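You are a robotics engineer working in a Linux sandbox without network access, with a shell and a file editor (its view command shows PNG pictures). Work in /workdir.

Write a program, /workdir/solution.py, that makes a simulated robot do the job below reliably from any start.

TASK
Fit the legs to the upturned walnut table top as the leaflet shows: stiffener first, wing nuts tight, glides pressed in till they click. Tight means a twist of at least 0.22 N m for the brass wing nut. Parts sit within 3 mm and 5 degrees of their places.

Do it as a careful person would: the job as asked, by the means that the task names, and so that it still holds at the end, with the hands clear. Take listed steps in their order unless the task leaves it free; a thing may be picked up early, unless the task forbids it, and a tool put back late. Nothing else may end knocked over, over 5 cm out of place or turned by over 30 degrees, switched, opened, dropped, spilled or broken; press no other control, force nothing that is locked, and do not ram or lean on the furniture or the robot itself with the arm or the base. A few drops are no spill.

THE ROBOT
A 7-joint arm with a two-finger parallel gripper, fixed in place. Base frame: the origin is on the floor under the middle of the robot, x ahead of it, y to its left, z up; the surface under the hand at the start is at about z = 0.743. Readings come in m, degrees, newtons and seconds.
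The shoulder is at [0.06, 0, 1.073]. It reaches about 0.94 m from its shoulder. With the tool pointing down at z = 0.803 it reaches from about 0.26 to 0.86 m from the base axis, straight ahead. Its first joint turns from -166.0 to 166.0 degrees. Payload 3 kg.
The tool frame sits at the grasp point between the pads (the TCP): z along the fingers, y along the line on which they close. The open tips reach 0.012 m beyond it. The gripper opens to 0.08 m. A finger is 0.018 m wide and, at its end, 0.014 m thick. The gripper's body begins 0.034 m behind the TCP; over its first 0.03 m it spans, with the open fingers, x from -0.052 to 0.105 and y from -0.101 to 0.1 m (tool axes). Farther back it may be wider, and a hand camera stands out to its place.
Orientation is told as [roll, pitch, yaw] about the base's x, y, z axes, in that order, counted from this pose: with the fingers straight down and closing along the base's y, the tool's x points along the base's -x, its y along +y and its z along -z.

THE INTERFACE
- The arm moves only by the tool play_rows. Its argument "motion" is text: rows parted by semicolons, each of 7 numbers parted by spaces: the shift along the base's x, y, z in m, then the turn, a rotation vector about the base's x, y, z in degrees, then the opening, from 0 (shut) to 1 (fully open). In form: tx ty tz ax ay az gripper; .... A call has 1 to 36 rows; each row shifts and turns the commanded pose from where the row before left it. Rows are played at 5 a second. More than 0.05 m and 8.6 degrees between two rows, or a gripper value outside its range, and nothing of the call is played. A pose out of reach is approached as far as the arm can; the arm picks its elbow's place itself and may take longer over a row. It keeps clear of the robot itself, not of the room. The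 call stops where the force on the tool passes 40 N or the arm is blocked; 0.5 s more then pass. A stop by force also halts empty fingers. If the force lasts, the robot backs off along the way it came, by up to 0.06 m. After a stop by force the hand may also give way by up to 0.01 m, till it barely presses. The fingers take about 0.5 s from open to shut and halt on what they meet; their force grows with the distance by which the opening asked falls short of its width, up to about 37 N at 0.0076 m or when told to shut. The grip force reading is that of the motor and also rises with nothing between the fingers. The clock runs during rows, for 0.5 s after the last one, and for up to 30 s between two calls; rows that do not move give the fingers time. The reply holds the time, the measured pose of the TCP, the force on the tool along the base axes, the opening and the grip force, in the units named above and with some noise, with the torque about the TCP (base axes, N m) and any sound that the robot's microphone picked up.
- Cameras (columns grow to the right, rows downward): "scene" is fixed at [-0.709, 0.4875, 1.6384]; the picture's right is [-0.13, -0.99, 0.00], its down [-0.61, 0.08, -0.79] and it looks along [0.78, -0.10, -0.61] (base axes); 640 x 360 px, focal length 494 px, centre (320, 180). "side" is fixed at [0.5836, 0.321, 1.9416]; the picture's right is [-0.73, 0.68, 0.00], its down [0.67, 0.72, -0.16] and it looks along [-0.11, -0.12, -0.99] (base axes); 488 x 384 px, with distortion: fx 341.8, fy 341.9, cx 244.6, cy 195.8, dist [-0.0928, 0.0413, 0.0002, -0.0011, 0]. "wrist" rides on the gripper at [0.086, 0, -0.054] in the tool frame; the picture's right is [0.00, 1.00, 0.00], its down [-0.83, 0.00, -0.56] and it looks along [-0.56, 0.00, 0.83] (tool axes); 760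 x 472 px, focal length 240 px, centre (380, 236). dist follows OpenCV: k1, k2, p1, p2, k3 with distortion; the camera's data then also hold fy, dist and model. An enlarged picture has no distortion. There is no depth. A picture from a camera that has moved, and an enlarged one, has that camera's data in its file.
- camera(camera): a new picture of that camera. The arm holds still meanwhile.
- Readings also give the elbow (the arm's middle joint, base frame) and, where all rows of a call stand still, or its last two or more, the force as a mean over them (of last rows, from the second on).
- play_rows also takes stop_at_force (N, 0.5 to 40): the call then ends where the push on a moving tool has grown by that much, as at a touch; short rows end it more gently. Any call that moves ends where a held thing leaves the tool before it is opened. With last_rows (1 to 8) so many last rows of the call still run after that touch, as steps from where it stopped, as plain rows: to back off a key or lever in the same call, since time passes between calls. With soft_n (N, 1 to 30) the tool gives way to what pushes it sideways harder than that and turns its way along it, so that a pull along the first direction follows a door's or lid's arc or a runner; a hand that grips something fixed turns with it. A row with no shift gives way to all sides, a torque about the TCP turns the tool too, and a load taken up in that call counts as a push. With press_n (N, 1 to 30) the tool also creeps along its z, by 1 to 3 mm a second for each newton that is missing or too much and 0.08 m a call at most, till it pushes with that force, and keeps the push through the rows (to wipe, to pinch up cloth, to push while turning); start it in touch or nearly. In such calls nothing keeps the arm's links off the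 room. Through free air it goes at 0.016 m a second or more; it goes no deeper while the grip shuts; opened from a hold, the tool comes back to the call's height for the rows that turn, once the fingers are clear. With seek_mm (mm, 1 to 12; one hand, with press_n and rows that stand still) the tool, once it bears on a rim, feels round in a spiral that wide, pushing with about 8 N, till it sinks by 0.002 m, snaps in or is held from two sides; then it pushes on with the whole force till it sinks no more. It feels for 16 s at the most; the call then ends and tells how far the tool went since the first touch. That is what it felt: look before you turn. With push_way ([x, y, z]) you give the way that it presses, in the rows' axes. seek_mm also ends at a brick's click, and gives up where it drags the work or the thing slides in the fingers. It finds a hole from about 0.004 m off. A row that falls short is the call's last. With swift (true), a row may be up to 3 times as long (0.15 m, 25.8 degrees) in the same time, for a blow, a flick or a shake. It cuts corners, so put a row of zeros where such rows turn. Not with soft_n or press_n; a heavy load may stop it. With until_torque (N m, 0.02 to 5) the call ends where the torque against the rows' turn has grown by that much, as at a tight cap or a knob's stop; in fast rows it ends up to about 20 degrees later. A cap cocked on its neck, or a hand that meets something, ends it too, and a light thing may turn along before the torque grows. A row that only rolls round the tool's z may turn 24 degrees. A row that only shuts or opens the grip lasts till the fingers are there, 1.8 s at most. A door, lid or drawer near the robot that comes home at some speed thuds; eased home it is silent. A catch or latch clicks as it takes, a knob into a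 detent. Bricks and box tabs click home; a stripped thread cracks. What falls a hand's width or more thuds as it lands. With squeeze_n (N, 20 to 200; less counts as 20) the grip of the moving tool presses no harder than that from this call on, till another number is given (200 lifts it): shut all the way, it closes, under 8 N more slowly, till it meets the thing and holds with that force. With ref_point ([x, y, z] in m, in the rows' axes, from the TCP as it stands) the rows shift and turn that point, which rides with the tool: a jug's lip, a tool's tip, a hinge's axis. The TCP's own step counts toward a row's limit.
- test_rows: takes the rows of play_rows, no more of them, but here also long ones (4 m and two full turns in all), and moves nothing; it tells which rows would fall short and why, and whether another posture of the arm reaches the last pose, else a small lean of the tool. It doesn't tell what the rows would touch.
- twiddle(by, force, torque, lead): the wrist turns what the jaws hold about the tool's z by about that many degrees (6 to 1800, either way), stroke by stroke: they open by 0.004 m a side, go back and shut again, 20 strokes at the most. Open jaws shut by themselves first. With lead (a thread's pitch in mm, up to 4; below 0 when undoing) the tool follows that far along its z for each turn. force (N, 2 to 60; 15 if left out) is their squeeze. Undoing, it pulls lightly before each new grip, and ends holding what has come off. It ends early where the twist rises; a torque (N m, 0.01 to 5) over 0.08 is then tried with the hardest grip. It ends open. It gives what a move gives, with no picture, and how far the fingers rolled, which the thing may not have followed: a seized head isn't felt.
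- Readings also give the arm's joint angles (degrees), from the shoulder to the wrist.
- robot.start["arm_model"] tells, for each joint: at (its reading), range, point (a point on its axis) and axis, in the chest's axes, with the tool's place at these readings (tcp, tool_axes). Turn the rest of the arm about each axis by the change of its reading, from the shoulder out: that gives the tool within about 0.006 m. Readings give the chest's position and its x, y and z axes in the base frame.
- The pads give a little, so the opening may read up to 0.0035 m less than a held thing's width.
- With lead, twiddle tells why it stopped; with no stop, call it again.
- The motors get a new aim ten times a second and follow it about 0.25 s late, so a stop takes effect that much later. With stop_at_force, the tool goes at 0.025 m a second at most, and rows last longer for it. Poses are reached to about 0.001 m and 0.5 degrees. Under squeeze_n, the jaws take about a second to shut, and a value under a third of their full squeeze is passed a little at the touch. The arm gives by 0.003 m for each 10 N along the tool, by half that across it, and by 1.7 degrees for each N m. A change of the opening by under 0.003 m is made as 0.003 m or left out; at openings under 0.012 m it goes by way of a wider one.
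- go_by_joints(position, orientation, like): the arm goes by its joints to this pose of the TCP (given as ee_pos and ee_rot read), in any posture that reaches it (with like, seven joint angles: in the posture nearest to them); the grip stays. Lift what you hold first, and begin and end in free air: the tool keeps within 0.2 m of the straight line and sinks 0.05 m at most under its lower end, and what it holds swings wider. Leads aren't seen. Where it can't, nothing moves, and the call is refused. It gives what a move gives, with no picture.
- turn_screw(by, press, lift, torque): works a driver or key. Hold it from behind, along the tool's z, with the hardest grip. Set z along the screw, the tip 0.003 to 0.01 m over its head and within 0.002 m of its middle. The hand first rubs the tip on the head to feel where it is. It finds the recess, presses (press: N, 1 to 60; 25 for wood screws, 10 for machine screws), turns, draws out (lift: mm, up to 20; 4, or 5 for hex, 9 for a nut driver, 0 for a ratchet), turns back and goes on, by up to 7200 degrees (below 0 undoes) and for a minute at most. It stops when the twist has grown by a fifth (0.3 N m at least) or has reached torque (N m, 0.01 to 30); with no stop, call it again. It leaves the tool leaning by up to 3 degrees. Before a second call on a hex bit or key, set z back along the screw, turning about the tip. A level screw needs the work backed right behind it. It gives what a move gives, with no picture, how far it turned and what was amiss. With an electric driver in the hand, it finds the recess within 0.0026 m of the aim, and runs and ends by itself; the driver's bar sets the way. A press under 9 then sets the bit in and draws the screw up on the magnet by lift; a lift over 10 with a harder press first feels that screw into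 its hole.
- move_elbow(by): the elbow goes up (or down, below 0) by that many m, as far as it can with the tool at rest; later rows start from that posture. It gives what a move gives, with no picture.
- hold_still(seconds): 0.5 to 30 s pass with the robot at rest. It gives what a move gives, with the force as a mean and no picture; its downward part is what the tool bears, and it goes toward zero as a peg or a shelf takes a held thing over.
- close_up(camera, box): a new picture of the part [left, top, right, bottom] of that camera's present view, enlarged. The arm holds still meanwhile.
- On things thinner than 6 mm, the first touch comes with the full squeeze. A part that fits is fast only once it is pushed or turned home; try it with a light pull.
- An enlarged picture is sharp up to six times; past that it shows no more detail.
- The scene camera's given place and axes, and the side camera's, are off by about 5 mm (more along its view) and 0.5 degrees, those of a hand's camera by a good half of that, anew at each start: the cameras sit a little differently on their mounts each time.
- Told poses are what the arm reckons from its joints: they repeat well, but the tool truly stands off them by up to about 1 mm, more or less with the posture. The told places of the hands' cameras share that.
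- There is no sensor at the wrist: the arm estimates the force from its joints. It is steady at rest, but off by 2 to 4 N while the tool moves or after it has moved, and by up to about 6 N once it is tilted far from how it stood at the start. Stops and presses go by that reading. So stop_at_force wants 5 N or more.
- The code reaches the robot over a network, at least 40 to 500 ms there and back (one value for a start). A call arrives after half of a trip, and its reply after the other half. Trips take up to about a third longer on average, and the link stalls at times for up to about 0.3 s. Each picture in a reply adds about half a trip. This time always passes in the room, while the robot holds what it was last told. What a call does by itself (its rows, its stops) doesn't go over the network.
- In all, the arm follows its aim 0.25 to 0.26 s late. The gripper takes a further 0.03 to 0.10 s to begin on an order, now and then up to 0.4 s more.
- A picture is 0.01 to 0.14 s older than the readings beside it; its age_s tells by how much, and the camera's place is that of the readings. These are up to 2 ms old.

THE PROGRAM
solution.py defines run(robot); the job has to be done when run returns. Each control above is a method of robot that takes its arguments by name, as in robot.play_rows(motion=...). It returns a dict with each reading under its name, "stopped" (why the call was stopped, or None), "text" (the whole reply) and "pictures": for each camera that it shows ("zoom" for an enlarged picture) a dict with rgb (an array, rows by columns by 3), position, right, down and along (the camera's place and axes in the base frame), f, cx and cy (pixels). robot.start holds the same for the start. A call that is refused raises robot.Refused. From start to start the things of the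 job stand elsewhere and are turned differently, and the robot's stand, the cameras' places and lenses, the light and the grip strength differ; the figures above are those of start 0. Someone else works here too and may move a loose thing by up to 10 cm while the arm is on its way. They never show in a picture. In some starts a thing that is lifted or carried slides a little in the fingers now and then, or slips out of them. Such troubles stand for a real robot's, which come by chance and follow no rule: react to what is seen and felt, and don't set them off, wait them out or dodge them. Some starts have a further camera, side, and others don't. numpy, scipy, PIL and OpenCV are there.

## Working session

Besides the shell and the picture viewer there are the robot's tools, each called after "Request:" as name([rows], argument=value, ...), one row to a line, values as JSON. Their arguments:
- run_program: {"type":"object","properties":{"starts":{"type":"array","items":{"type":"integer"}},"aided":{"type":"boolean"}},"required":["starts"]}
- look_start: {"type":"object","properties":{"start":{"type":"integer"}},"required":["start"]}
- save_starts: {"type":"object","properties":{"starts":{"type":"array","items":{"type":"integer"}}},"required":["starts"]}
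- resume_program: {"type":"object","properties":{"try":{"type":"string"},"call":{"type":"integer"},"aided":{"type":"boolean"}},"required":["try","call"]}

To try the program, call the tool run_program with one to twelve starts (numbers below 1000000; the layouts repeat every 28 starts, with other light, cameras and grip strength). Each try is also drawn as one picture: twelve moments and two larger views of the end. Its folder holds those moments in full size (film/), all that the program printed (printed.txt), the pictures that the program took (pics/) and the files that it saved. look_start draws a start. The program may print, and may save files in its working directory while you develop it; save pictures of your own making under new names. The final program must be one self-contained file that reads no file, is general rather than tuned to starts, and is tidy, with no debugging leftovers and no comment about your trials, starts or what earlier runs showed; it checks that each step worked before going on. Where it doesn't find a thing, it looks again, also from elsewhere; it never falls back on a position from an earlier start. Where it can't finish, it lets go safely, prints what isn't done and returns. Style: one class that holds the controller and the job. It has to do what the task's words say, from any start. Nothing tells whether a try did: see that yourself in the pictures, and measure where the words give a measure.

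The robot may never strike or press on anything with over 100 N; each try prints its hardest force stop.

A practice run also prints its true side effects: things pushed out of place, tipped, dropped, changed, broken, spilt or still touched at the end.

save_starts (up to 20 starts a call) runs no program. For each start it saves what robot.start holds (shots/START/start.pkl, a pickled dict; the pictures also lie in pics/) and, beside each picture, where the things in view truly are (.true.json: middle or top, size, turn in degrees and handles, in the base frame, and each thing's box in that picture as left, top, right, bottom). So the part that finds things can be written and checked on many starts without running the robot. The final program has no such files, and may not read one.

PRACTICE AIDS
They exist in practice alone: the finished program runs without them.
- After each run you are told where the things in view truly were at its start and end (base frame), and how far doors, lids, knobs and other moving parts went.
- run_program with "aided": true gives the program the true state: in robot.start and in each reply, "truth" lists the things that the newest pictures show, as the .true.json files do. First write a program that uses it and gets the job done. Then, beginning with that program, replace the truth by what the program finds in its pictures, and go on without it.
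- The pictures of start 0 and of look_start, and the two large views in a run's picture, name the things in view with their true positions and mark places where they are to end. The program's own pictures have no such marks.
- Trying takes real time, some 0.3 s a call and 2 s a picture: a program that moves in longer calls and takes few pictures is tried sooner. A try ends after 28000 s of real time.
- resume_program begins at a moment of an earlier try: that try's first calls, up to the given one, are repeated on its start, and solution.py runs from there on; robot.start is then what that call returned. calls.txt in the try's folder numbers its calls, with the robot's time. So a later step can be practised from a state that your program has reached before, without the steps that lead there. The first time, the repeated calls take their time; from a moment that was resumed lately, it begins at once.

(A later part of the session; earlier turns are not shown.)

```bash
cd /workdir && cat src/head.py src/geo.py src/parts.py
```

```text
from itertools import groupby, product
from types import SimpleNamespace as Record

import cv2
import numpy as np
from scipy.spatial import ConvexHull
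from scipy.spatial.transform import Rotation

# ---------------------------------------------------------------- poses

X, Y, Z = np.eye(3)
FINGERS_DOWN = np.diag([-1.0, 1.0, -1.0])


def unit(vector):
    return vector / (np.linalg.norm(vector, axis=-1, keepdims=True) + 1e-12)


def wrap(degrees, period=360.0):
    return (degrees + period / 2) % period - period / 2


def turn(axis, degrees):
    return Rotation.from_rotvec(np.asarray(axis) * degrees, degrees=True).as_matrix()


def turn_vector(rotation):
    return Rotation.from_matrix(rotation).as_rotvec(degrees=True)


def pose(position=(0, 0, 0), rotation=np.eye(3)):
    result = np.eye(4)
    result[:3, :3], result[:3, 3] = rotation, position
    return result


def level(position, yaw):
    return pose(position, turn(Z, yaw))


def inverse(place):
    return pose(-place[:3, :3].T @ place[:3, 3], place[:3, :3].T)


def apply(place, points):
    return np.asarray(points) @ place[:3, :3].T + place[:3, 3]


def shifted(place, shift):
    return pose(place[:3, 3] + shift, place[:3, :3])


def nudged(place, change):
    """The pose moved by change[:3] and turned by change[3:] (degrees) about its own origin."""
    return pose(place[:3, 3] + change[:3], turn(change[3:], 1.0) @ place[:3, :3])


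def change_between(start, end):
    return np.r_[end[:3, 3] - start[:3, 3], turn_vector(end[:3, :3] @ start[:3, :3].T)]


def heading(vector):
    return np.degrees(np.arctan2(vector[1], vector[0]))


def toward(degrees):
    return np.array([np.cos(np.radians(degrees)), np.sin(np.radians(degrees)), 0.0])


def angle_between(first, second):
    return np.degrees(np.arccos(np.clip(unit(first) @ unit(second), -1, 1)))


def aligning(source, target):
    """The least rotation that takes one direction into another."""
    return turn(unit(np.cross(source, target)), angle_between(source, target))


# ---------------------------------------------------------------- shapes
# A shape has edge samples (point, tangent, normals of the two faces that meet there),
# round walls (x, y, radius, low, high) whose outline depends on the eye, and convex
# solids (corners, planes and whether parts may lie on them) that hide what is behind them.

def shape(edges=(), walls=(), solids=()):
    return Record(edges=np.array(edges, float).reshape(-1, 4, 3), walls=list(walls), solids=list(solids))


def joined(*shapes):
    return shape(np.concatenate([part.edges for part in shapes]),
                 [wall for part in shapes for wall in part.walls],
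                 [solid for part in shapes for solid in part.solids])


def solid_of(corners, bears=False):
    return Record(corners=corners, planes=np.unique(ConvexHull(corners).equations.round(7), axis=0), bears=bears)


def box(low, high, bears=False):
    return solid_of(corners_of(low, high), bears)


def placed(place, solids):
    return [Record(corners=apply(place, solid.corners), planes=solid.planes @ inverse(place), bears=solid.bears)
            for solid in solids]


def skin_of(hulls, spacing):
    """Points all over the surfaces of convex bodies, each given by its corners."""
    points = []
    for corners in hulls:
        for first, second, third in corners[ConvexHull(corners).simplices]:
            longest = np.linalg.norm([second - first, third - second, first - third], axis=1).max()
            shares = np.linspace(0, 1, int(longest / spacing) + 2)
            out, across = (values.reshape(-1, 1) for values in np.meshgrid(shares, shares))
            points.append(first + out * (second - first + across * (third - second)))
    points = np.vstack([*hulls, *points])
    return points[np.unique((points / spacing).round(), axis=0, return_index=True)[1]]


def corners_of(low, high):
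    return np.array(list(product(*zip(low, high))), float)


def line(start, end, first_face, second_face, count):
    start, end = np.array(start, float), np.array(end, float)
    return shape([[start + (end - start) * share, unit(end - start), first_face, second_face]
                  for share in np.linspace(0, 1, count + 2)[1:-1]])


def ring(radius, height, first_face, second_face, at=(0, 0), count=32):
    """A circle round z; each face is given by its normal as (outward, upward)."""
    rays = [toward(angle) for angle in np.arange(count) * 360 / count]
    return shape([[ray * radius + (*at, height), np.cross(Z, ray), ray * first_face[0] + Z * first_face[1],
                   ray * second_face[0] + Z * second_face[1]] for ray in rays])


def hole(radius, height, at=(0, 0), facing=1, count=20):
    return ring(radius, height, (0, facing), (0, facing), at, count)


def drum(radius, low, high, at=(0, 0), bevel=0.0, count=32):
    """An upright cylinder with bevelled rims."""
    steps = [(radius - bevel, low, (0, -1), (1, -1)), (radius, low + bevel, (1, -1), (1, 0)),
             (radius, high - bevel, (1, 0), (1, 1)), (radius - bevel, high, (1, 1), (0, 1))]
    if not bevel:
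        steps = [(radius, low, (0, -1), (1, 0)), (radius, high, (1, 0), (0, 1))]
    rims = joined(*[ring(*step, at, count) for step in steps])
    return shape(rims.edges, [(*at, radius, low + bevel, high - bevel)], [solid_of(rims.edges[:, 0])])


def prism(outline, low, high, counts, rotation=np.eye(3)):
    """A convex outline (anticlockwise) drawn out along z; counts: samples on each side, then on each upright."""
    corners = np.column_stack([outline, np.zeros(len(outline))])
    sides = list(zip(corners, np.roll(corners, -1, axis=0)))
    faces = [unit(np.cross(end - start, Z)) for start, end in sides]
    lines = []
    for index, (start, end) in enumerate(sides):
        lines += [line(start + low * Z, end + low * Z, faces[index], -Z, counts[index]),
                  line(start + high * Z, end + high * Z, faces[index], Z, counts[index]),
                  line(start + low * Z, start + high * Z, faces[index], faces[index - 1], counts[-1])]
    solid = solid_of(np.vstack([corners + low * Z, corners + high * Z]) @ rotation.T)
    return shape(joined(*lines).edges @ rotation.T, solids=[solid])


def block(low, high, counts):
    outline = [(low[0], low[1]), (high[0], low[1]), (high[0], high[1]), (low[0], high[1])]
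    return prism(outline, low[2], high[2], [*counts[:2], *counts])


def slot(half_x, half_y, height, counts):
    corners = [(-half_x, -half_y, height), (half_x, -half_y, height), (half_x, half_y, height),
               (-half_x, half_y, height)]
    return joined(*[line(corners[i], corners[(i + 1) % 4], Z, Z, counts[i % 2]) for i in range(4)])


def samples_of(model, eye):
    """The edge samples together with the outlines of the round walls, as seen from the eye."""
    found = [model.edges]
    for x, y, radius, low, high in model.walls:
        offset = eye[:2] - (x, y)
        spread = np.degrees(np.arccos(min(1.0, radius / (np.linalg.norm(offset) + 1e-9))))
        for side in (-1, 1):
            outline = np.tile([toward(heading(offset) + side * spread) * radius + (x, y, 0), Z,
                               toward(heading(offset)), toward(heading(offset))], (5, 1, 1))
            outline[:, 0, 2] = np.linspace(low, high, 7)[1:-1]
            found.append(outline)
    return np.concatenate(found)


def hidden(points, eye, solids, skin=0.0002):
    """Which points have one of the solids between them and the eye."""
    rays = eye - points
    result = np.zeros(len(points), bool)
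    for solid in solids:
        outside = points @ solid.planes[:, :3].T + solid.planes[:, 3] + skin
        rate = rays @ solid.planes[:, :3].T
        crossing = -outside / np.where(np.abs(rate) < 1e-12, 1e-12, rate)
        enter = np.where(rate <= -1e-12, crossing, 0).max(axis=1)
        leave = np.where(rate > -1e-12, crossing, 1).min(axis=1)
        result |= np.minimum(leave, 1) > np.maximum(enter, 0)
    return result


# ---------------------------------------------------------------- the parts (m, each in its own axes)

STUDS = [np.array([x, y, 0.0]) for x in (-0.145, 0.145) for y in (-0.04, 0.04)]
BENCH, STUD_HEIGHT, TOP_HEIGHT, RIDGE_HEIGHT = 0.74, 0.020, 0.031, 0.026
PLATE, LEG_HEIGHT, LEG_SPAN = 0.004, 0.120, 0.126
BAR = [(-0.0062, 0), (0.0062, 0), (0.007, 0.0008), (0.007, 0.0132), (0.0062, 0.014), (-0.0062, 0.014),
       (-0.007, 0.0132), (-0.007, 0.0008)]
WING = [(0.006, 0.0018), (0.0135, 0.0042), (0.0194, 0.013), (0.0177, 0.0198), (0.0119, 0.0202), (0.0061, 0.0099)]


def top_shape():
    """The walnut top, counted from its upper face, with the groove, the studs and the rim of its mat."""
    pieces = [slot(0.1522, 0.0076, 0, (60, 6)), slot(0.2, 0.1448, 0, (40, 30))]
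    for stud in STUDS:
        shank = drum(0.0039, 0, STUD_HEIGHT - 0.001, stud[:2])
        pieces.append(shape(hole(0.003, STUD_HEIGHT, stud[:2]).edges, shank.walls, shank.solids))
    for side in (-1, 1):
        pieces += [shape(solids=[box((-0.21, side * 0.145, -TOP_HEIGHT), (0.21, side * 0.156, -0.028))]),
                   shape(solids=[box((side * 0.2, -0.156, -TOP_HEIGHT), (side * 0.211, 0.156, -0.028))])]
    return joined(*pieces, shape(solids=[box((-0.2, -0.145, -0.028), (0.2, 0.145, -0.001), bears=True)]))


def holder_shape():
    model = joined(block((-0.052, -0.12, 0), (0.052, 0.12, 0.018), (14, 30, 2)),
                   block((0.0235, -0.115, 0.018), (0.0325, 0.115, RIDGE_HEIGHT), (2, 24, 1)),
                   *[hole(0.004, 0.018, (-0.028, y)) for y in (-0.09, -0.03, 0.03, 0.09)])
    for solid in model.solids:
        solid.bears = True
    return model


def frame_shape():
    pieces = [block((-0.0238, -0.1278, 0), (0.0238, 0.1278, PLATE), (8, 30, 1))]
    pieces[0].solids[0].bears = True
    slant = [(0.0973, PLATE), (0.1187, PLATE), (LEG_SPAN + 0.0107, 0.108), (LEG_SPAN - 0.0107, 0.108)]
    for side in (-1, 1):
        middle = np.array([0, side * LEG_SPAN, 0])
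        pieces += [prism(slant, -0.0107, 0.0107, [3, 14, 3, 14, 3], turn(Z, 90 * side) @ turn(X, 90)),
                   block(middle + (-0.0107, -0.0107, 0.108), middle + (0.0107, 0.0107, LEG_HEIGHT), (8, 8, 2)),
                   hole(0.004, LEG_HEIGHT, middle[:2]), hole(0.005, PLATE, (0, side * 0.04))]
    return joined(*pieces)


SHAPES = {
    "top": top_shape(),
    "holder": holder_shape(),
    "leaflet": joined(prism([(-0.21, 0.006), (0.21, 0.006), (0.21, 0.303), (-0.21, 0.303)], -0.002, 0,
                            [30, 20, 30, 20, 1], turn(X, 60)), shape(solids=[box((-0.21, 0, 0), (0.21, 0.15, 0.005))])),
    "stiffener": prism(BAR, -0.1497, 0.1497, [8, 0] * 4 + [12], turn(unit(X + Y + Z), 120)),
    "frame": frame_shape(),
    "washer": joined(drum(0.012, 0, 0.002), hole(0.0043, 0.002), hole(0.0043, 0, facing=-1)),
    "nut": joined(drum(0.008, 0, 0.010), hole(0.0043, 0.010), hole(0.0043, 0, facing=-1),
                  *[prism(WING, -0.0018, 0.0018, [4] * 6 + [1], turn(Z, yaw) @ turn(X, 90)) for yaw in (0, 180)]),
    "glide": joined(drum(0.013, 0.010, 0.021, bevel=0.0012), drum(0.0037, 0, 0.0112, bevel=0.001, count=16)),
}
CORNERS = {kind: np.vstack([solid.corners for solid in model.solids]) for kind, model in SHAPES.items()}
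COUNTS = {"frame": 2, "stiffener": 1, "glide": 4, "nut": 4, "washer": 4}
SMALL = ("washer", "nut", "glide")

# The attitudes in which a part can lie on a flat surface, upright first, each with the turn after which it repeats.
RESTS = {
    "stiffener": [(np.eye(3), 180)],
    "frame": [(np.eye(3), 180)],
    "washer": [(np.eye(3), 1)],
    "nut": [(np.eye(3), 180), (turn(X, 180), 180), (turn(X, 121), 360),
            *((turn(Y, roll) @ turn(X, 90), 360) for roll in (-19, 0, 19))],
    "glide": [(np.eye(3), 1), (turn(X, 180), 1), (turn(X, 90), 360), (turn(X, 48), 360)],
}


def seats_in_order():
    """The seats as the leaflet orders them, each with its pose on the top or on the frame that fills its host."""
    def seat(kind, position, host=None):
        return Record(kind=kind, place=pose(position), host=host, part=None, done=False)

    frames = [seat("frame", (x, 0, 0)) for x in (-0.145, 0.145)]
    return [seat("stiffener", (0, 0, -0.014)), *frames,
            *(seat("washer", stud + PLATE * Z) for stud in STUDS),
            *(seat("nut", stud + (PLATE + 0.002) * Z) for stud in STUDS),
            *(seat("glide", (0, y, LEG_HEIGHT - 0.010), frame) for frame in frames for y in (LEG_SPAN, -LEG_SPAN))]


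def resting(kind, rotation, middle, height):
    """The pose of a part that lies on a surface of this height, its middle over this point."""
    corners = CORNERS[kind] @ rotation.T
    centre = (corners.min(axis=0) + corners.max(axis=0)) / 2
    return pose((*(middle - centre)[:2], height - corners[:, 2].min()), rotation)


def middle_of(thing):
    return apply(thing.place, CORNERS[thing.kind]).mean(axis=0)


def tilt_of(place):
    return angle_between(place[:3, 2], Z)


def finger_solids(width):
    """Both fingers in the tool's axes, a little enlarged but for their gripping faces."""
    pad = corners_of((-0.0098, 0.0, -0.0085), (0.0098, 0.0155, 0.013))
    shank = np.vstack([corners_of((-0.0105, 0.006, -0.006), (0.0105, 0.017, -0.005)),
                       corners_of((-0.012, 0.012, -0.046), (0.012, 0.036, -0.030))])
    return [(piece + (0, width / 2, 0)) * (1, side, 1) for piece in (pad, shank) for side in (-1, 1)]


def hand_solids(width):
    """All of the hand that the wrist camera sees."""
    return [*map(solid_of, finger_solids(width)), box((-0.022, -0.102, -0.05), (0.022, 0.102, -0.034))]
```

```bash
cd /workdir && cat src/vis.py src/find.py; cat /tmp/e3.py
```

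```text
# ---------------------------------------------------------------- fitting shapes to pictures
# A view has an image, a lens (f, cx, cy), the camera's pose and the solids of the hand.

def view_of(picture):
    axes = Rotation.from_matrix(np.transpose([picture[name] for name in ("right", "down", "along")]))
    return Record(rgb=picture["rgb"], image=cv2.GaussianBlur(picture["rgb"].astype(np.float32), (0, 0), 0.8),
                  f=picture["f"], centre=np.array([picture["cx"], picture["cy"]]) - 0.5,
                  camera=pose(picture["position"], axes.as_matrix()), blinds=[])


def pixels_of(view, in_camera):
    depth = np.maximum(in_camera[..., 2:], 1e-3)
    return in_camera[..., :2] / depth * view.f + view.centre


def drawn(model, in_camera, view):
    """Where a shape's edge samples fall in the picture, and the unit normals of the edges there."""
    samples = samples_of(model, inverse(in_camera)[:3, 3])
    spots = pixels_of(view, apply(in_camera, samples[:, 0]))
    along = unit(pixels_of(view, apply(in_camera, samples[:, 0] + 1e-4 * samples[:, 1])) - spots)
    return spots, along[:, ::-1] * (1, -1)


def in_sight(model, in_camera, view):
    eye = inverse(in_camera)[:3, 3]
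    samples = samples_of(model, eye)
    rays = unit(eye - samples[:, 0])
    points = apply(in_camera, samples[:, 0])
    spots = pixels_of(view, points)
    seen = (np.einsum("nfk,nk->nf", samples[:, 2:], rays).max(axis=1) > 0.03) & (points[:, 2] > 0.02)
    seen &= np.all((spots > 4) & (spots < np.array(view.image.shape[1::-1]) - 5), axis=1)
    seen[seen] = ~hidden(samples[seen, 0], eye, model.solids)
    seen[seen] = ~hidden(points[seen], np.zeros(3), view.blinds)
    return seen


def colours_at(image, spots):
    grid = spots.astype(np.float32)
    return cv2.remap(image, grid[..., 0], grid[..., 1], cv2.INTER_LINEAR, borderMode=cv2.BORDER_REPLICATE)


def edges_near(view, spots, normals, reach):
    """For each sample, the signed distance in pixels to the likeliest edge, and that edge's clearness."""
    steps = np.arange(-reach - 2, reach + 2.1, 0.5)
    across = spots[:, None] + steps[:, None] * normals[:, None]
    along = (normals[:, ::-1] * (1, -1))[:, None]
    profile = np.mean([colours_at(view.image, across + offset * along) for offset in (-2, 0, 2)], axis=0)
    slope = np.linalg.norm(profile[:, 4:] - profile[:, :-4], axis=2)
    clear = slope / (profile[:, 2:-2].mean(axis=2) + 40)
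    steps = steps[2:-2]
    peak = np.zeros(slope.shape, bool)
    peak[:, 1:-1] = (slope[:, 1:-1] >= slope[:, :-2]) & (slope[:, 1:-1] > slope[:, 2:])
    merit = peak * clear / (clear + 0.12) * np.exp(-0.7 * (steps / reach) ** 2)
    rows, best = np.arange(len(spots)), np.clip(merit.argmax(axis=1), 1, len(steps) - 2)
    before, middle, after = (slope[rows, best + offset] for offset in (-1, 0, 1))
    fine = np.clip(0.25 * (before - after) / np.minimum(before - 2 * middle + after, -1e-6), -0.25, 0.25)
    return steps[best] + fine, np.clip((clear[rows, best] - 0.03) / 0.09, 0, 1) * peak[rows, best]


def fit_edges(views, staged, slack, reaches=(8, 5, 3, 2, 2)):
    """Find the changes (about as large as slack) with which staged(changes, view), a shape and its pose
    in the camera, lies on the pictures' edges. Also tells what share of the samples found an edge."""
    slack = np.array(slack, float)
    free = np.flatnonzero(slack)
    changes, support = np.zeros(len(slack)), 0.0
    for reach in reaches:
        slopes, gaps, trust = [], [], []
        for view in views:
            model, place = staged(changes, view)
            seen = in_sight(model, place, view)
            if not seen.any():
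                continue
            spots, normals = (values[seen] for values in drawn(model, place, view))
            gap, clear = edges_near(view, spots, normals, reach)
            tried = [drawn(*staged(changes + 0.01 * slack * (np.arange(len(slack)) == index), view), view)[0]
                     for index in free]
            slopes.append(100 * np.einsum("pnk,nk->np", np.array(tried)[:, seen] - spots, normals))
            gaps.append(gap)
            trust.append(clear)
        if not gaps:
            return changes, 0.0
        slopes, gaps, trust = map(np.concatenate, (slopes, gaps, trust))
        step = np.zeros(len(free))
        for width in np.geomspace(reach, max(0.6, reach / 5), 6):
            weight = trust / (1 + ((gaps - slopes @ step) / width) ** 2) ** 2 / (4 * width ** 2)
            step = np.linalg.solve(slopes.T * weight @ slopes + np.eye(len(free)),
                                   slopes.T * weight @ gaps - changes[free] / slack[free])
        changes[free] += step * slack[free]
        support = float(np.mean(trust * (np.abs(gaps - slopes @ step) < 1.5)))
    return changes, support


# ---------------------------------------------------------------- finding things in pictures

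SEARCHED = (0.72, 0.36)


def silhouette(view, solids):
    """The pixels that these solids, given in the camera's axes, take up."""
    mask = np.zeros(view.image.shape[:2], np.uint8)
    for solid in solids:
        ahead = solid.corners[:, 2] > 0.02
        front, back = solid.corners[ahead][:, None], solid.corners[~ahead]
        cuts = front + (back - front) * (front[..., 2:] - 0.02) / (front[..., 2:] - back[:, 2:])
        if ahead.any():
            spots = pixels_of(view, np.vstack([front[:, 0], cuts.reshape(-1, 3)]))
            cv2.fillConvexPoly(mask, cv2.convexHull(spots.round().astype(np.int32)), 1)
    return mask


def covered(view):
    return cv2.dilate(silhouette(view, [solid for solid in view.blinds if not solid.bears]), np.ones((5, 5), np.uint8))


def floor_plan(view, plane, half, cell):
    """What a view shows of a plane (given as a pose), as seen from straight above, and where it shows it."""
    x, y = np.meshgrid(*(np.arange(-reach, reach + cell / 2, cell) for reach in half))
    in_camera = apply(inverse(view.camera) @ plane, np.stack([x, y, 0 * x], axis=-1))
    spots = pixels_of(view, in_camera)
    shown = (in_camera[..., 2] > 0.02) & np.all((spots > 0) & (spots < view.image.shape[1::-1]), axis=-1)
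    return colours_at(view.image, spots), shown & (colours_at(covered(view), spots) == 0)


def contrasts(values, shown, inner, outer, cell, yaws):
    """By how much a rectangle stands out from the band round it, for each of its yaws and each cell."""
    cells = int(np.hypot(*outer) / cell) + 1
    offsets = np.stack(np.meshgrid(*[np.arange(-cells, cells + 1) * cell] * 2), axis=-1)
    layers = np.dstack([values * shown, shown]).astype(np.float32)
    scores = []
    for yaw in yaws:
        local = np.abs(offsets @ turn(Z, yaw)[:2, :2])
        inside = np.all(local <= inner, axis=-1)
        sums = [cv2.filter2D(layers, -1, (mask / mask.sum()).astype(np.float32), borderType=cv2.BORDER_CONSTANT)
                for mask in (inside, np.all(local <= outer, axis=-1) & ~inside)]
        within, around = (total[..., 0] / np.maximum(total[..., 1], 0.02) for total in sums)
        scores.append((within - around) * np.sqrt(np.clip(np.minimum(sums[0][..., 1], sums[1][..., 1]), 0, 1)))
    return np.array(scores)


def peaks_of(scores, plane, half, cell, yaws, count, apart):
    """The highest scores, no two of them close together, each with its pose on the plane."""
    best, peaks = scores.max(axis=0), []
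    for _ in range(count):
        row, column = np.unravel_index(best.argmax(), best.shape)
        place = level((column * cell - half[0], row * cell - half[1], 0), yaws[scores[:, row, column].argmax()])
        peaks.append((best[row, column], plane @ place))
        cv2.circle(best, (int(column), int(row)), int(apart / cell), -1.0, -1)
    return peaks


def top_guesses(views):
    """Likely poses of the walnut top, a rectangle that is redder than its surroundings."""
    plane, half, cell, yaws = pose((0.2, 0, BENCH + TOP_HEIGHT)), (0.9, 0.9), 0.008, np.arange(0, 180, 3)
    scores = 0
    for view in views:
        colours, shown = floor_plan(view, plane, half, cell)
        red = np.log(colours[..., 0] + 12) - np.log(colours[..., 1] + 12)
        red = np.clip(red - np.median(red[shown]), -0.05, 0.25)
        scores = scores + contrasts(red, shown, (0.2, 0.145), (0.24, 0.185), cell, yaws)
    return [place for _, place in peaks_of(scores, plane, half, cell, yaws, 3, 0.25)]


def colour_clue(kind, colours, walnut):
    """How well each colour suits that kind of thing, from 0 to 1, judged against the walnut's colour."""
    logs = np.log(colours + 12) - np.log(walnut + 12)
    blue, bright = logs[..., 2] - logs[..., 0], logs[..., 1]
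    if kind == "nut":
        return np.clip((-0.1 - blue) / 0.2, 0, 1)
    if kind in ("top", "holder", "bench"):
        return np.clip((0.18 - abs(blue - 0.03)) / 0.06, 0, 1)
    lit = {"frame": 0.1 - bright, "stiffener": bright + 0.6, "glide": bright + 0.1}.get(kind, bright + 0.35)
    return np.clip((blue - 0.14) / 0.12, 0, 1) * np.clip(lit / 0.2, 0, 1)


def bench_outline(view, plane, walnut):
    """Corners of the part of the wooden bench that the view shows, in the plane's axes."""
    colours, shown = floor_plan(view, plane, SEARCHED, 0.004)
    wood = cv2.morphologyEx(np.uint8(shown & (colour_clue("bench", colours, walnut) > 0.9)), cv2.MORPH_OPEN,
                            np.ones((5, 5), np.uint8))
    return cv2.convexHull(cv2.findNonZero(wood))[:, 0] * 0.004 - SEARCHED if wood.any() else np.zeros((0, 2))


def blobs_of(kind, view, plane, outline, walnut, count):
    """Poses on the plane, within the outline, where something has the colour and size of that kind of part."""
    cell, yaws, inner, outer, apart = 0.002, [0], (0.009, 0.009), (0.024, 0.024), 0.025
    if kind in ("stiffener", "frame"):
        cell, yaws, apart = 0.004, np.arange(0, 180, 3), 0.08
        inner, outer = ((0.148, 0.006), (0.17, 0.022)) if kind == "stiffener" else ((0.022, 0.135), (0.04, 0.155))
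    colours, shown = floor_plan(view, plane, SEARCHED, cell)
    bench = cv2.fillConvexPoly(np.zeros(shown.shape, np.uint8), np.int32((outline + SEARCHED) / cell), 1)
    scores = contrasts(colour_clue(kind, colours, walnut) * bench, shown, inner, outer, cell, yaws)
    return [place for score, place in peaks_of(scores, plane, SEARCHED, cell, yaws, count, apart) if score > 0.25]


def colour_match(view, kind, place, walnut):
    """The share of a thing that the view shows, how much of that has its colour, and how well the two coincide."""
    in_camera = inverse(view.camera) @ place
    inside, free = silhouette(view, placed(in_camera, SHAPES[kind].solids)), covered(view) == 0
    band = 2 * int(0.005 * view.f / np.linalg.norm(in_camera[:3, 3])) + 3
    judged = (cv2.dilate(inside, np.ones((band, band), np.uint8)) > 0) & free
    clue, inside = colour_clue(kind, view.image[judged], walnut), inside[judged]
    spots = pixels_of(view, apply(in_camera, SHAPES[kind].edges[:, 0])).astype(np.float32)
    shown = cv2.remap(free.astype(np.uint8), spots[None], None, cv2.INTER_NEAREST).mean()
    common = float((clue * inside).sum())
    return Record(shown=shown, filled=common / (inside.sum() + 1), overlap=common / (np.maximum(clue, inside).sum() + 1))


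def edge_layers(view, spread):
    """How clear the picture's edges are in each of 12 directions, each edge widened by so many pixels."""
    slopes = np.stack([cv2.Sobel(view.image, -1, *order) / 4 for order in ((1, 0), (0, 1))], axis=-1)
    strength = np.linalg.norm(slopes, axis=-1)
    steepest = np.take_along_axis(slopes, strength.argmax(axis=-1)[..., None, None], axis=2)[:, :, 0]
    clear = np.clip((np.linalg.norm(strength, axis=-1) / (view.image.mean(axis=-1) + 40) - 0.03) / 0.12, 0, 1)
    facing = np.degrees(np.arctan2(steepest[..., 1], steepest[..., 0]))
    kernel = np.ones((2 * spread + 1,) * 2, np.uint8)
    return np.array([cv2.dilate(clear * (np.abs(wrap(facing - 15 * index, 180)) < 15), kernel) for index in range(12)])


def search_edges(view, model, places, reach, step, ways):
    """Slide the shape two ways from each of these poses; gives where each lies best on the edges, best first."""
    offsets = np.array(list(product(np.arange(-reach, reach + step / 2, step), repeat=2))) @ ways
    distance = np.linalg.norm(places[0][:3, 3] - view.camera[:3, 3])
    layers = edge_layers(view, int(np.ceil(0.5 * step * view.f / distance)))
    found = []
    for place in places:
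        in_camera = inverse(view.camera) @ place
        seen = in_sight(model, in_camera, view)
        if seen.sum() < 12:
            continue
        normals = drawn(model, in_camera, view)[1][seen]
        points = apply(in_camera, samples_of(model, inverse(in_camera)[:3, 3])[seen, 0])
        spots = pixels_of(view, points + (offsets @ view.camera[:3, :3])[:, None]).round().astype(int)
        columns, rows = np.clip(spots, 0, np.array(view.image.shape[1::-1]) - 1).T
        facing = (np.degrees(np.arctan2(normals[:, 1], normals[:, 0])) / 15).round().astype(int) % 12
        scores = layers[facing[:, None], rows, columns].sum(axis=0) / (seen.sum() + 6)
        scores -= 0.02 * np.linalg.norm(offsets, axis=1) / reach
        found.append((scores.max(), shifted(place, offsets[scores.argmax()])))
    return [place for _, place in sorted(found, key=lambda entry: -entry[0])]


def fit_pose(views, kind, place, slack, reaches, pivot=None):
    """Fit a thing's shape to the views; the slack of its pose is counted in the pivot's axes, if there is one."""
    pivot = pose(place[:3, 3]) if pivot is None else pivot

    def moved(change):
        return pivot @ nudged(np.eye(4), change) @ inverse(pivot) @ place

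    def staged(change, view):
        return SHAPES[kind], inverse(view.camera) @ moved(change)

    change, support = fit_edges(views, staged, slack, reaches)
    return Record(kind=kind, place=moved(change), support=support)


def fits_of(views, kind, guesses, reach, step, slack, count, pivot=None):
    """Fit a thing from the most promising guesses, each slid along those of the first two axes that have slack."""
    pixels = 2 * step * views[0].f / np.linalg.norm(guesses[0][:3, 3] - views[0].camera[:3, 3])
    ways = (np.eye(4) if pivot is None else pivot)[:3, :2] * np.sign(slack[:2])
    return [fit_pose(views, kind, start, slack, np.geomspace(max(pixels, 5), 2, 5).round(), pivot)
            for start in search_edges(views[0], SHAPES[kind], guesses, reach, step, ways.T)[:count]]
def run(robot):
    c=Dev(robot); c.load('/workdir/runs/026_start3/st/c0320.pkl'); c.verbose=True
    seat=[s for s in c.seats if s.kind=='nut'][0]; nut=[t for t in c.loose('nut') if c.lies_in(t,seat)][0]; home=c.place_of(seat)
    orbit=best_orbit(c.chart(nut),home[:3,3])
    for attempt in range(3):
        k=min(range(12),key=lambda i:abs(wrap(orbit[i].bearing-heading(nut.place[:3,1]),180)))
        hands=[o.hand for o in orbit[k:]+orbit[:k]]
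        c.opening=OPEN; c.travel(shifted(hands[0],0.025*Z)); c.lower(hands[0],0.004)
        t=c.reading['clock']; s=c.play((hands[1:]+hands[:1])*7,stop_at_force=12); log('took',c.reading['clock']-t,c.reading['stopped'])
        c.rise(0.05,0.01)
        c.refind(nut,[home@level((0,0,h),y) for h in np.arange(0,0.009,0.002) for y in range(0,180,10)])
        if nut.place[2,3]-home[2,3]<0.0012: break
```

```bash
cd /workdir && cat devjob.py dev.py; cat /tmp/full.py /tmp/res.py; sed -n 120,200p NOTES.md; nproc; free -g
```

```text
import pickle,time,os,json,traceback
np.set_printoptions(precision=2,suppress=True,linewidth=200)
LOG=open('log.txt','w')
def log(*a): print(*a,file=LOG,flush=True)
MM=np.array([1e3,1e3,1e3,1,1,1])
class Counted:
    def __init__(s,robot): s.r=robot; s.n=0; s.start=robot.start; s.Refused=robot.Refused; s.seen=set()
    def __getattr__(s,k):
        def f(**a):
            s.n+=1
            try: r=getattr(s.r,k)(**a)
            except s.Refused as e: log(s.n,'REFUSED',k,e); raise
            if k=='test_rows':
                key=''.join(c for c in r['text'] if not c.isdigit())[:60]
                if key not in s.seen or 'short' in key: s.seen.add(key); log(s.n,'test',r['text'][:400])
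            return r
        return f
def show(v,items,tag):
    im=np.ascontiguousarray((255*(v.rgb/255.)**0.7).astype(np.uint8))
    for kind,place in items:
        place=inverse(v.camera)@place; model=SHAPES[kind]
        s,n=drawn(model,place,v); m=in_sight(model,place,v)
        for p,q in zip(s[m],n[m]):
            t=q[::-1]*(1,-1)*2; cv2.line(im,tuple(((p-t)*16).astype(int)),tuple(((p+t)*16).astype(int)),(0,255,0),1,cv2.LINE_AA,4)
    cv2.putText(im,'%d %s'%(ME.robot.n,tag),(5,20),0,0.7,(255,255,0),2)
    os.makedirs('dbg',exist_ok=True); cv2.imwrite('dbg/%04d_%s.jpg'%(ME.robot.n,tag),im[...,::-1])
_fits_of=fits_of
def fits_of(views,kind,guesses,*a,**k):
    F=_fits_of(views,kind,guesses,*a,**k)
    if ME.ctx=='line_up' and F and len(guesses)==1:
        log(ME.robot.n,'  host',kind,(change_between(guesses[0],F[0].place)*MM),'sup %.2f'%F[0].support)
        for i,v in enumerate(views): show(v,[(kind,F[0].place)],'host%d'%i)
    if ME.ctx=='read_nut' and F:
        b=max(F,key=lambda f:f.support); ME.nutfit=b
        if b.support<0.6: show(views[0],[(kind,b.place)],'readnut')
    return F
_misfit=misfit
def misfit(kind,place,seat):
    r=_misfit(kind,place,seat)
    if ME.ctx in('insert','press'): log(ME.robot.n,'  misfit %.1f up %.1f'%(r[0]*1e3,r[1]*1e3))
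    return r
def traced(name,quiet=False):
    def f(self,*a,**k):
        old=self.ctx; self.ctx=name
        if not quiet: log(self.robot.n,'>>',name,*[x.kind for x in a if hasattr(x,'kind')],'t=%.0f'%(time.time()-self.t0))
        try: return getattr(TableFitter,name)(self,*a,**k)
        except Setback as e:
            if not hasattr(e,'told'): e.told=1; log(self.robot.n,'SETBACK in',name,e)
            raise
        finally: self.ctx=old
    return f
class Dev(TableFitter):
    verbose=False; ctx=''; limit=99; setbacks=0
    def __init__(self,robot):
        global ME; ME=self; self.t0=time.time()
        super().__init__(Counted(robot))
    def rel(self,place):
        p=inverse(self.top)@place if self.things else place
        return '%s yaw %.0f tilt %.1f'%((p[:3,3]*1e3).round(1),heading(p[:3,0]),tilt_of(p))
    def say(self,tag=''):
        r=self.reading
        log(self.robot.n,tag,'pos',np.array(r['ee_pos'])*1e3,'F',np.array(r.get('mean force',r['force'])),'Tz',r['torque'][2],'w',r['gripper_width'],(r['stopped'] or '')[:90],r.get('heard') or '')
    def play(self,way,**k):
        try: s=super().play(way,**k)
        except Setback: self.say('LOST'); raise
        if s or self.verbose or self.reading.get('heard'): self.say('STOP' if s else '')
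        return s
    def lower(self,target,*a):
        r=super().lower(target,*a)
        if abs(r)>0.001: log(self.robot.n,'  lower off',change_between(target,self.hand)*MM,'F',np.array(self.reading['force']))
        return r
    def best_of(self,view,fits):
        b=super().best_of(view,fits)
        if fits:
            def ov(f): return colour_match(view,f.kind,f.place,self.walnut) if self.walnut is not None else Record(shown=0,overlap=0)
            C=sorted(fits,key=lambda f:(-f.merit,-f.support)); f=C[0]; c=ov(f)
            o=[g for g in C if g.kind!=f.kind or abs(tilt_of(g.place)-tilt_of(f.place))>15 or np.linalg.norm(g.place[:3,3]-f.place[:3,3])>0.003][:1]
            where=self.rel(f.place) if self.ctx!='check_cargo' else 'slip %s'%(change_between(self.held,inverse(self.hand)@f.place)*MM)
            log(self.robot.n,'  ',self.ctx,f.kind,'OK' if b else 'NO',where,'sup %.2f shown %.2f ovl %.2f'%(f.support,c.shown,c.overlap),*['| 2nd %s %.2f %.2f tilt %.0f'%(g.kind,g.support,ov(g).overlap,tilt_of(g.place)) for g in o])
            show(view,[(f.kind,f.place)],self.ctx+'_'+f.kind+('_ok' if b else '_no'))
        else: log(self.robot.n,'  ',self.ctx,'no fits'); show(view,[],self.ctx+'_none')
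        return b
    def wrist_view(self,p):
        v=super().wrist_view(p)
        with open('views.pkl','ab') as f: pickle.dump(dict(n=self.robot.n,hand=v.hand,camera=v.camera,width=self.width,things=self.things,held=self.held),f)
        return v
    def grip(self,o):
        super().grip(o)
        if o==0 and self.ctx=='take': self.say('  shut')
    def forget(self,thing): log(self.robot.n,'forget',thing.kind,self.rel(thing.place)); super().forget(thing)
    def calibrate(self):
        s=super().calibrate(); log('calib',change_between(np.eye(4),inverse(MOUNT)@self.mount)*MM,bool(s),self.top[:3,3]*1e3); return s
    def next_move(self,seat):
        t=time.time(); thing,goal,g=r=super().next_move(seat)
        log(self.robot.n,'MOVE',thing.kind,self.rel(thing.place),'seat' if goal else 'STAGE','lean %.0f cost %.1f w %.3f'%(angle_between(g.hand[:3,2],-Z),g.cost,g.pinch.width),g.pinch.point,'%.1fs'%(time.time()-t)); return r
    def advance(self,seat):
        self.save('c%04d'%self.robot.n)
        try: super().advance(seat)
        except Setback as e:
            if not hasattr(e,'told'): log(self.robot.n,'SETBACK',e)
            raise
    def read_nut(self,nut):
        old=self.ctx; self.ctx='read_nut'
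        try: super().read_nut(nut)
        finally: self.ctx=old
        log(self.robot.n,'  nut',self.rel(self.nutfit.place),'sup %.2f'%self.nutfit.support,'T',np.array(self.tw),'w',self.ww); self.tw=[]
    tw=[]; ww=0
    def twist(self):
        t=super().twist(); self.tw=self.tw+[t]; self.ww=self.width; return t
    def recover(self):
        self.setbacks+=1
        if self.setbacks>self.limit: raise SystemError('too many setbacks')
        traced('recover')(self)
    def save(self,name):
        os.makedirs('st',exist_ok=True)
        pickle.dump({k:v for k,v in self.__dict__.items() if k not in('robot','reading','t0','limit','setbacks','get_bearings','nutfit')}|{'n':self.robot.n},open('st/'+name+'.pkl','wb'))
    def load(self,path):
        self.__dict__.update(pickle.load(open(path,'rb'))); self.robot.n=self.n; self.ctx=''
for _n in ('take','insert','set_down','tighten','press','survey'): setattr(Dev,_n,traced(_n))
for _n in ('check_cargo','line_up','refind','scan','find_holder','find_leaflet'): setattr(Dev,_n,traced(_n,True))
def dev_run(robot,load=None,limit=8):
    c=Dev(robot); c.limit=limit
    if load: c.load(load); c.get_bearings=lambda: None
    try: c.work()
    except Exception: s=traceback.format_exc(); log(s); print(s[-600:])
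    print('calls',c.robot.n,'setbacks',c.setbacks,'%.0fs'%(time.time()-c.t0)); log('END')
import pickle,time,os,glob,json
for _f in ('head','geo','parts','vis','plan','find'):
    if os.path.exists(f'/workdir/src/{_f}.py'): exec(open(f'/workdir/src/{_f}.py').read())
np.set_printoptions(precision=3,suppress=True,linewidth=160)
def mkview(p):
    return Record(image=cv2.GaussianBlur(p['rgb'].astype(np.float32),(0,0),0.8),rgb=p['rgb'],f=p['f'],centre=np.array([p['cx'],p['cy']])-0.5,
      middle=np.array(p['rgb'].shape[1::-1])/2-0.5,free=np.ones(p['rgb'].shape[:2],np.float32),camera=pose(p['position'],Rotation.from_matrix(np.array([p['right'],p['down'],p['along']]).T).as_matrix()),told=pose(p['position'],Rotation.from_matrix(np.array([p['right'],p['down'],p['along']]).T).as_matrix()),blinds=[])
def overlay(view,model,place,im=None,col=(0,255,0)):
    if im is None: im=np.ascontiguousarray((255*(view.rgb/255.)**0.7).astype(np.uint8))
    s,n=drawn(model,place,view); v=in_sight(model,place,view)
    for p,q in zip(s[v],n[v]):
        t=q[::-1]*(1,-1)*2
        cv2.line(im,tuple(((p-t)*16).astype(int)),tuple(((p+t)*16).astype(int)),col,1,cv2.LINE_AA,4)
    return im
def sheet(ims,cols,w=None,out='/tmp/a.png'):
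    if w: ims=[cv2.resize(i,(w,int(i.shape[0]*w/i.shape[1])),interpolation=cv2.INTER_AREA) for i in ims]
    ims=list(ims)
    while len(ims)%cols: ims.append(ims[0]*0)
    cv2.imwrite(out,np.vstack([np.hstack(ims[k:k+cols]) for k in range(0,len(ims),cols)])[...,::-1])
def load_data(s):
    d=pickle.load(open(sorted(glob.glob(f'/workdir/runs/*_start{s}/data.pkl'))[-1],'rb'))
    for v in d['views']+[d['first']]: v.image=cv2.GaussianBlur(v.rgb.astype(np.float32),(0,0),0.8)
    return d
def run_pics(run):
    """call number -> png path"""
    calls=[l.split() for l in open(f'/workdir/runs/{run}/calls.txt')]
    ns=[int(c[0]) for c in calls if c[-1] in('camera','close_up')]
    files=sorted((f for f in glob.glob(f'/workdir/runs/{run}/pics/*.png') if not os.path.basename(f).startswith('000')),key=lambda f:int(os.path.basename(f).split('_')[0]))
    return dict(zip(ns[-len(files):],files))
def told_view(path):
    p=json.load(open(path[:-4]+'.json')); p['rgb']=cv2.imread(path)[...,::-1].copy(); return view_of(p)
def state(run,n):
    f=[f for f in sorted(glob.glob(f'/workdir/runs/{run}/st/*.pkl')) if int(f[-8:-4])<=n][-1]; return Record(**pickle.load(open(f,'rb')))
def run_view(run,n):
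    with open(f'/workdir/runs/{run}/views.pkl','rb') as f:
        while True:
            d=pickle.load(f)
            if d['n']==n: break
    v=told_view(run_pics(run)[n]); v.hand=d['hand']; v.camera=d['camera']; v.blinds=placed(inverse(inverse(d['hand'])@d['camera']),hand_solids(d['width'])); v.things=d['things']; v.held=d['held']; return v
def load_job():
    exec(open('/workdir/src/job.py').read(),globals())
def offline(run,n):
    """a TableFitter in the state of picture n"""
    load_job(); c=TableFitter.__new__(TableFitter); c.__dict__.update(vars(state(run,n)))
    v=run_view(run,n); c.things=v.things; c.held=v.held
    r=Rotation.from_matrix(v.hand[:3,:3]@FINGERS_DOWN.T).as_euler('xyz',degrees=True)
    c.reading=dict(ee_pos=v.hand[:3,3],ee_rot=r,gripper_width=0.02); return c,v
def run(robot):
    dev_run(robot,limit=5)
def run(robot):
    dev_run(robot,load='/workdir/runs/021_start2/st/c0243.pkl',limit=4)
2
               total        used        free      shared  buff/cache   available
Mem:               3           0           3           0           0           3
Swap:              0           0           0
```

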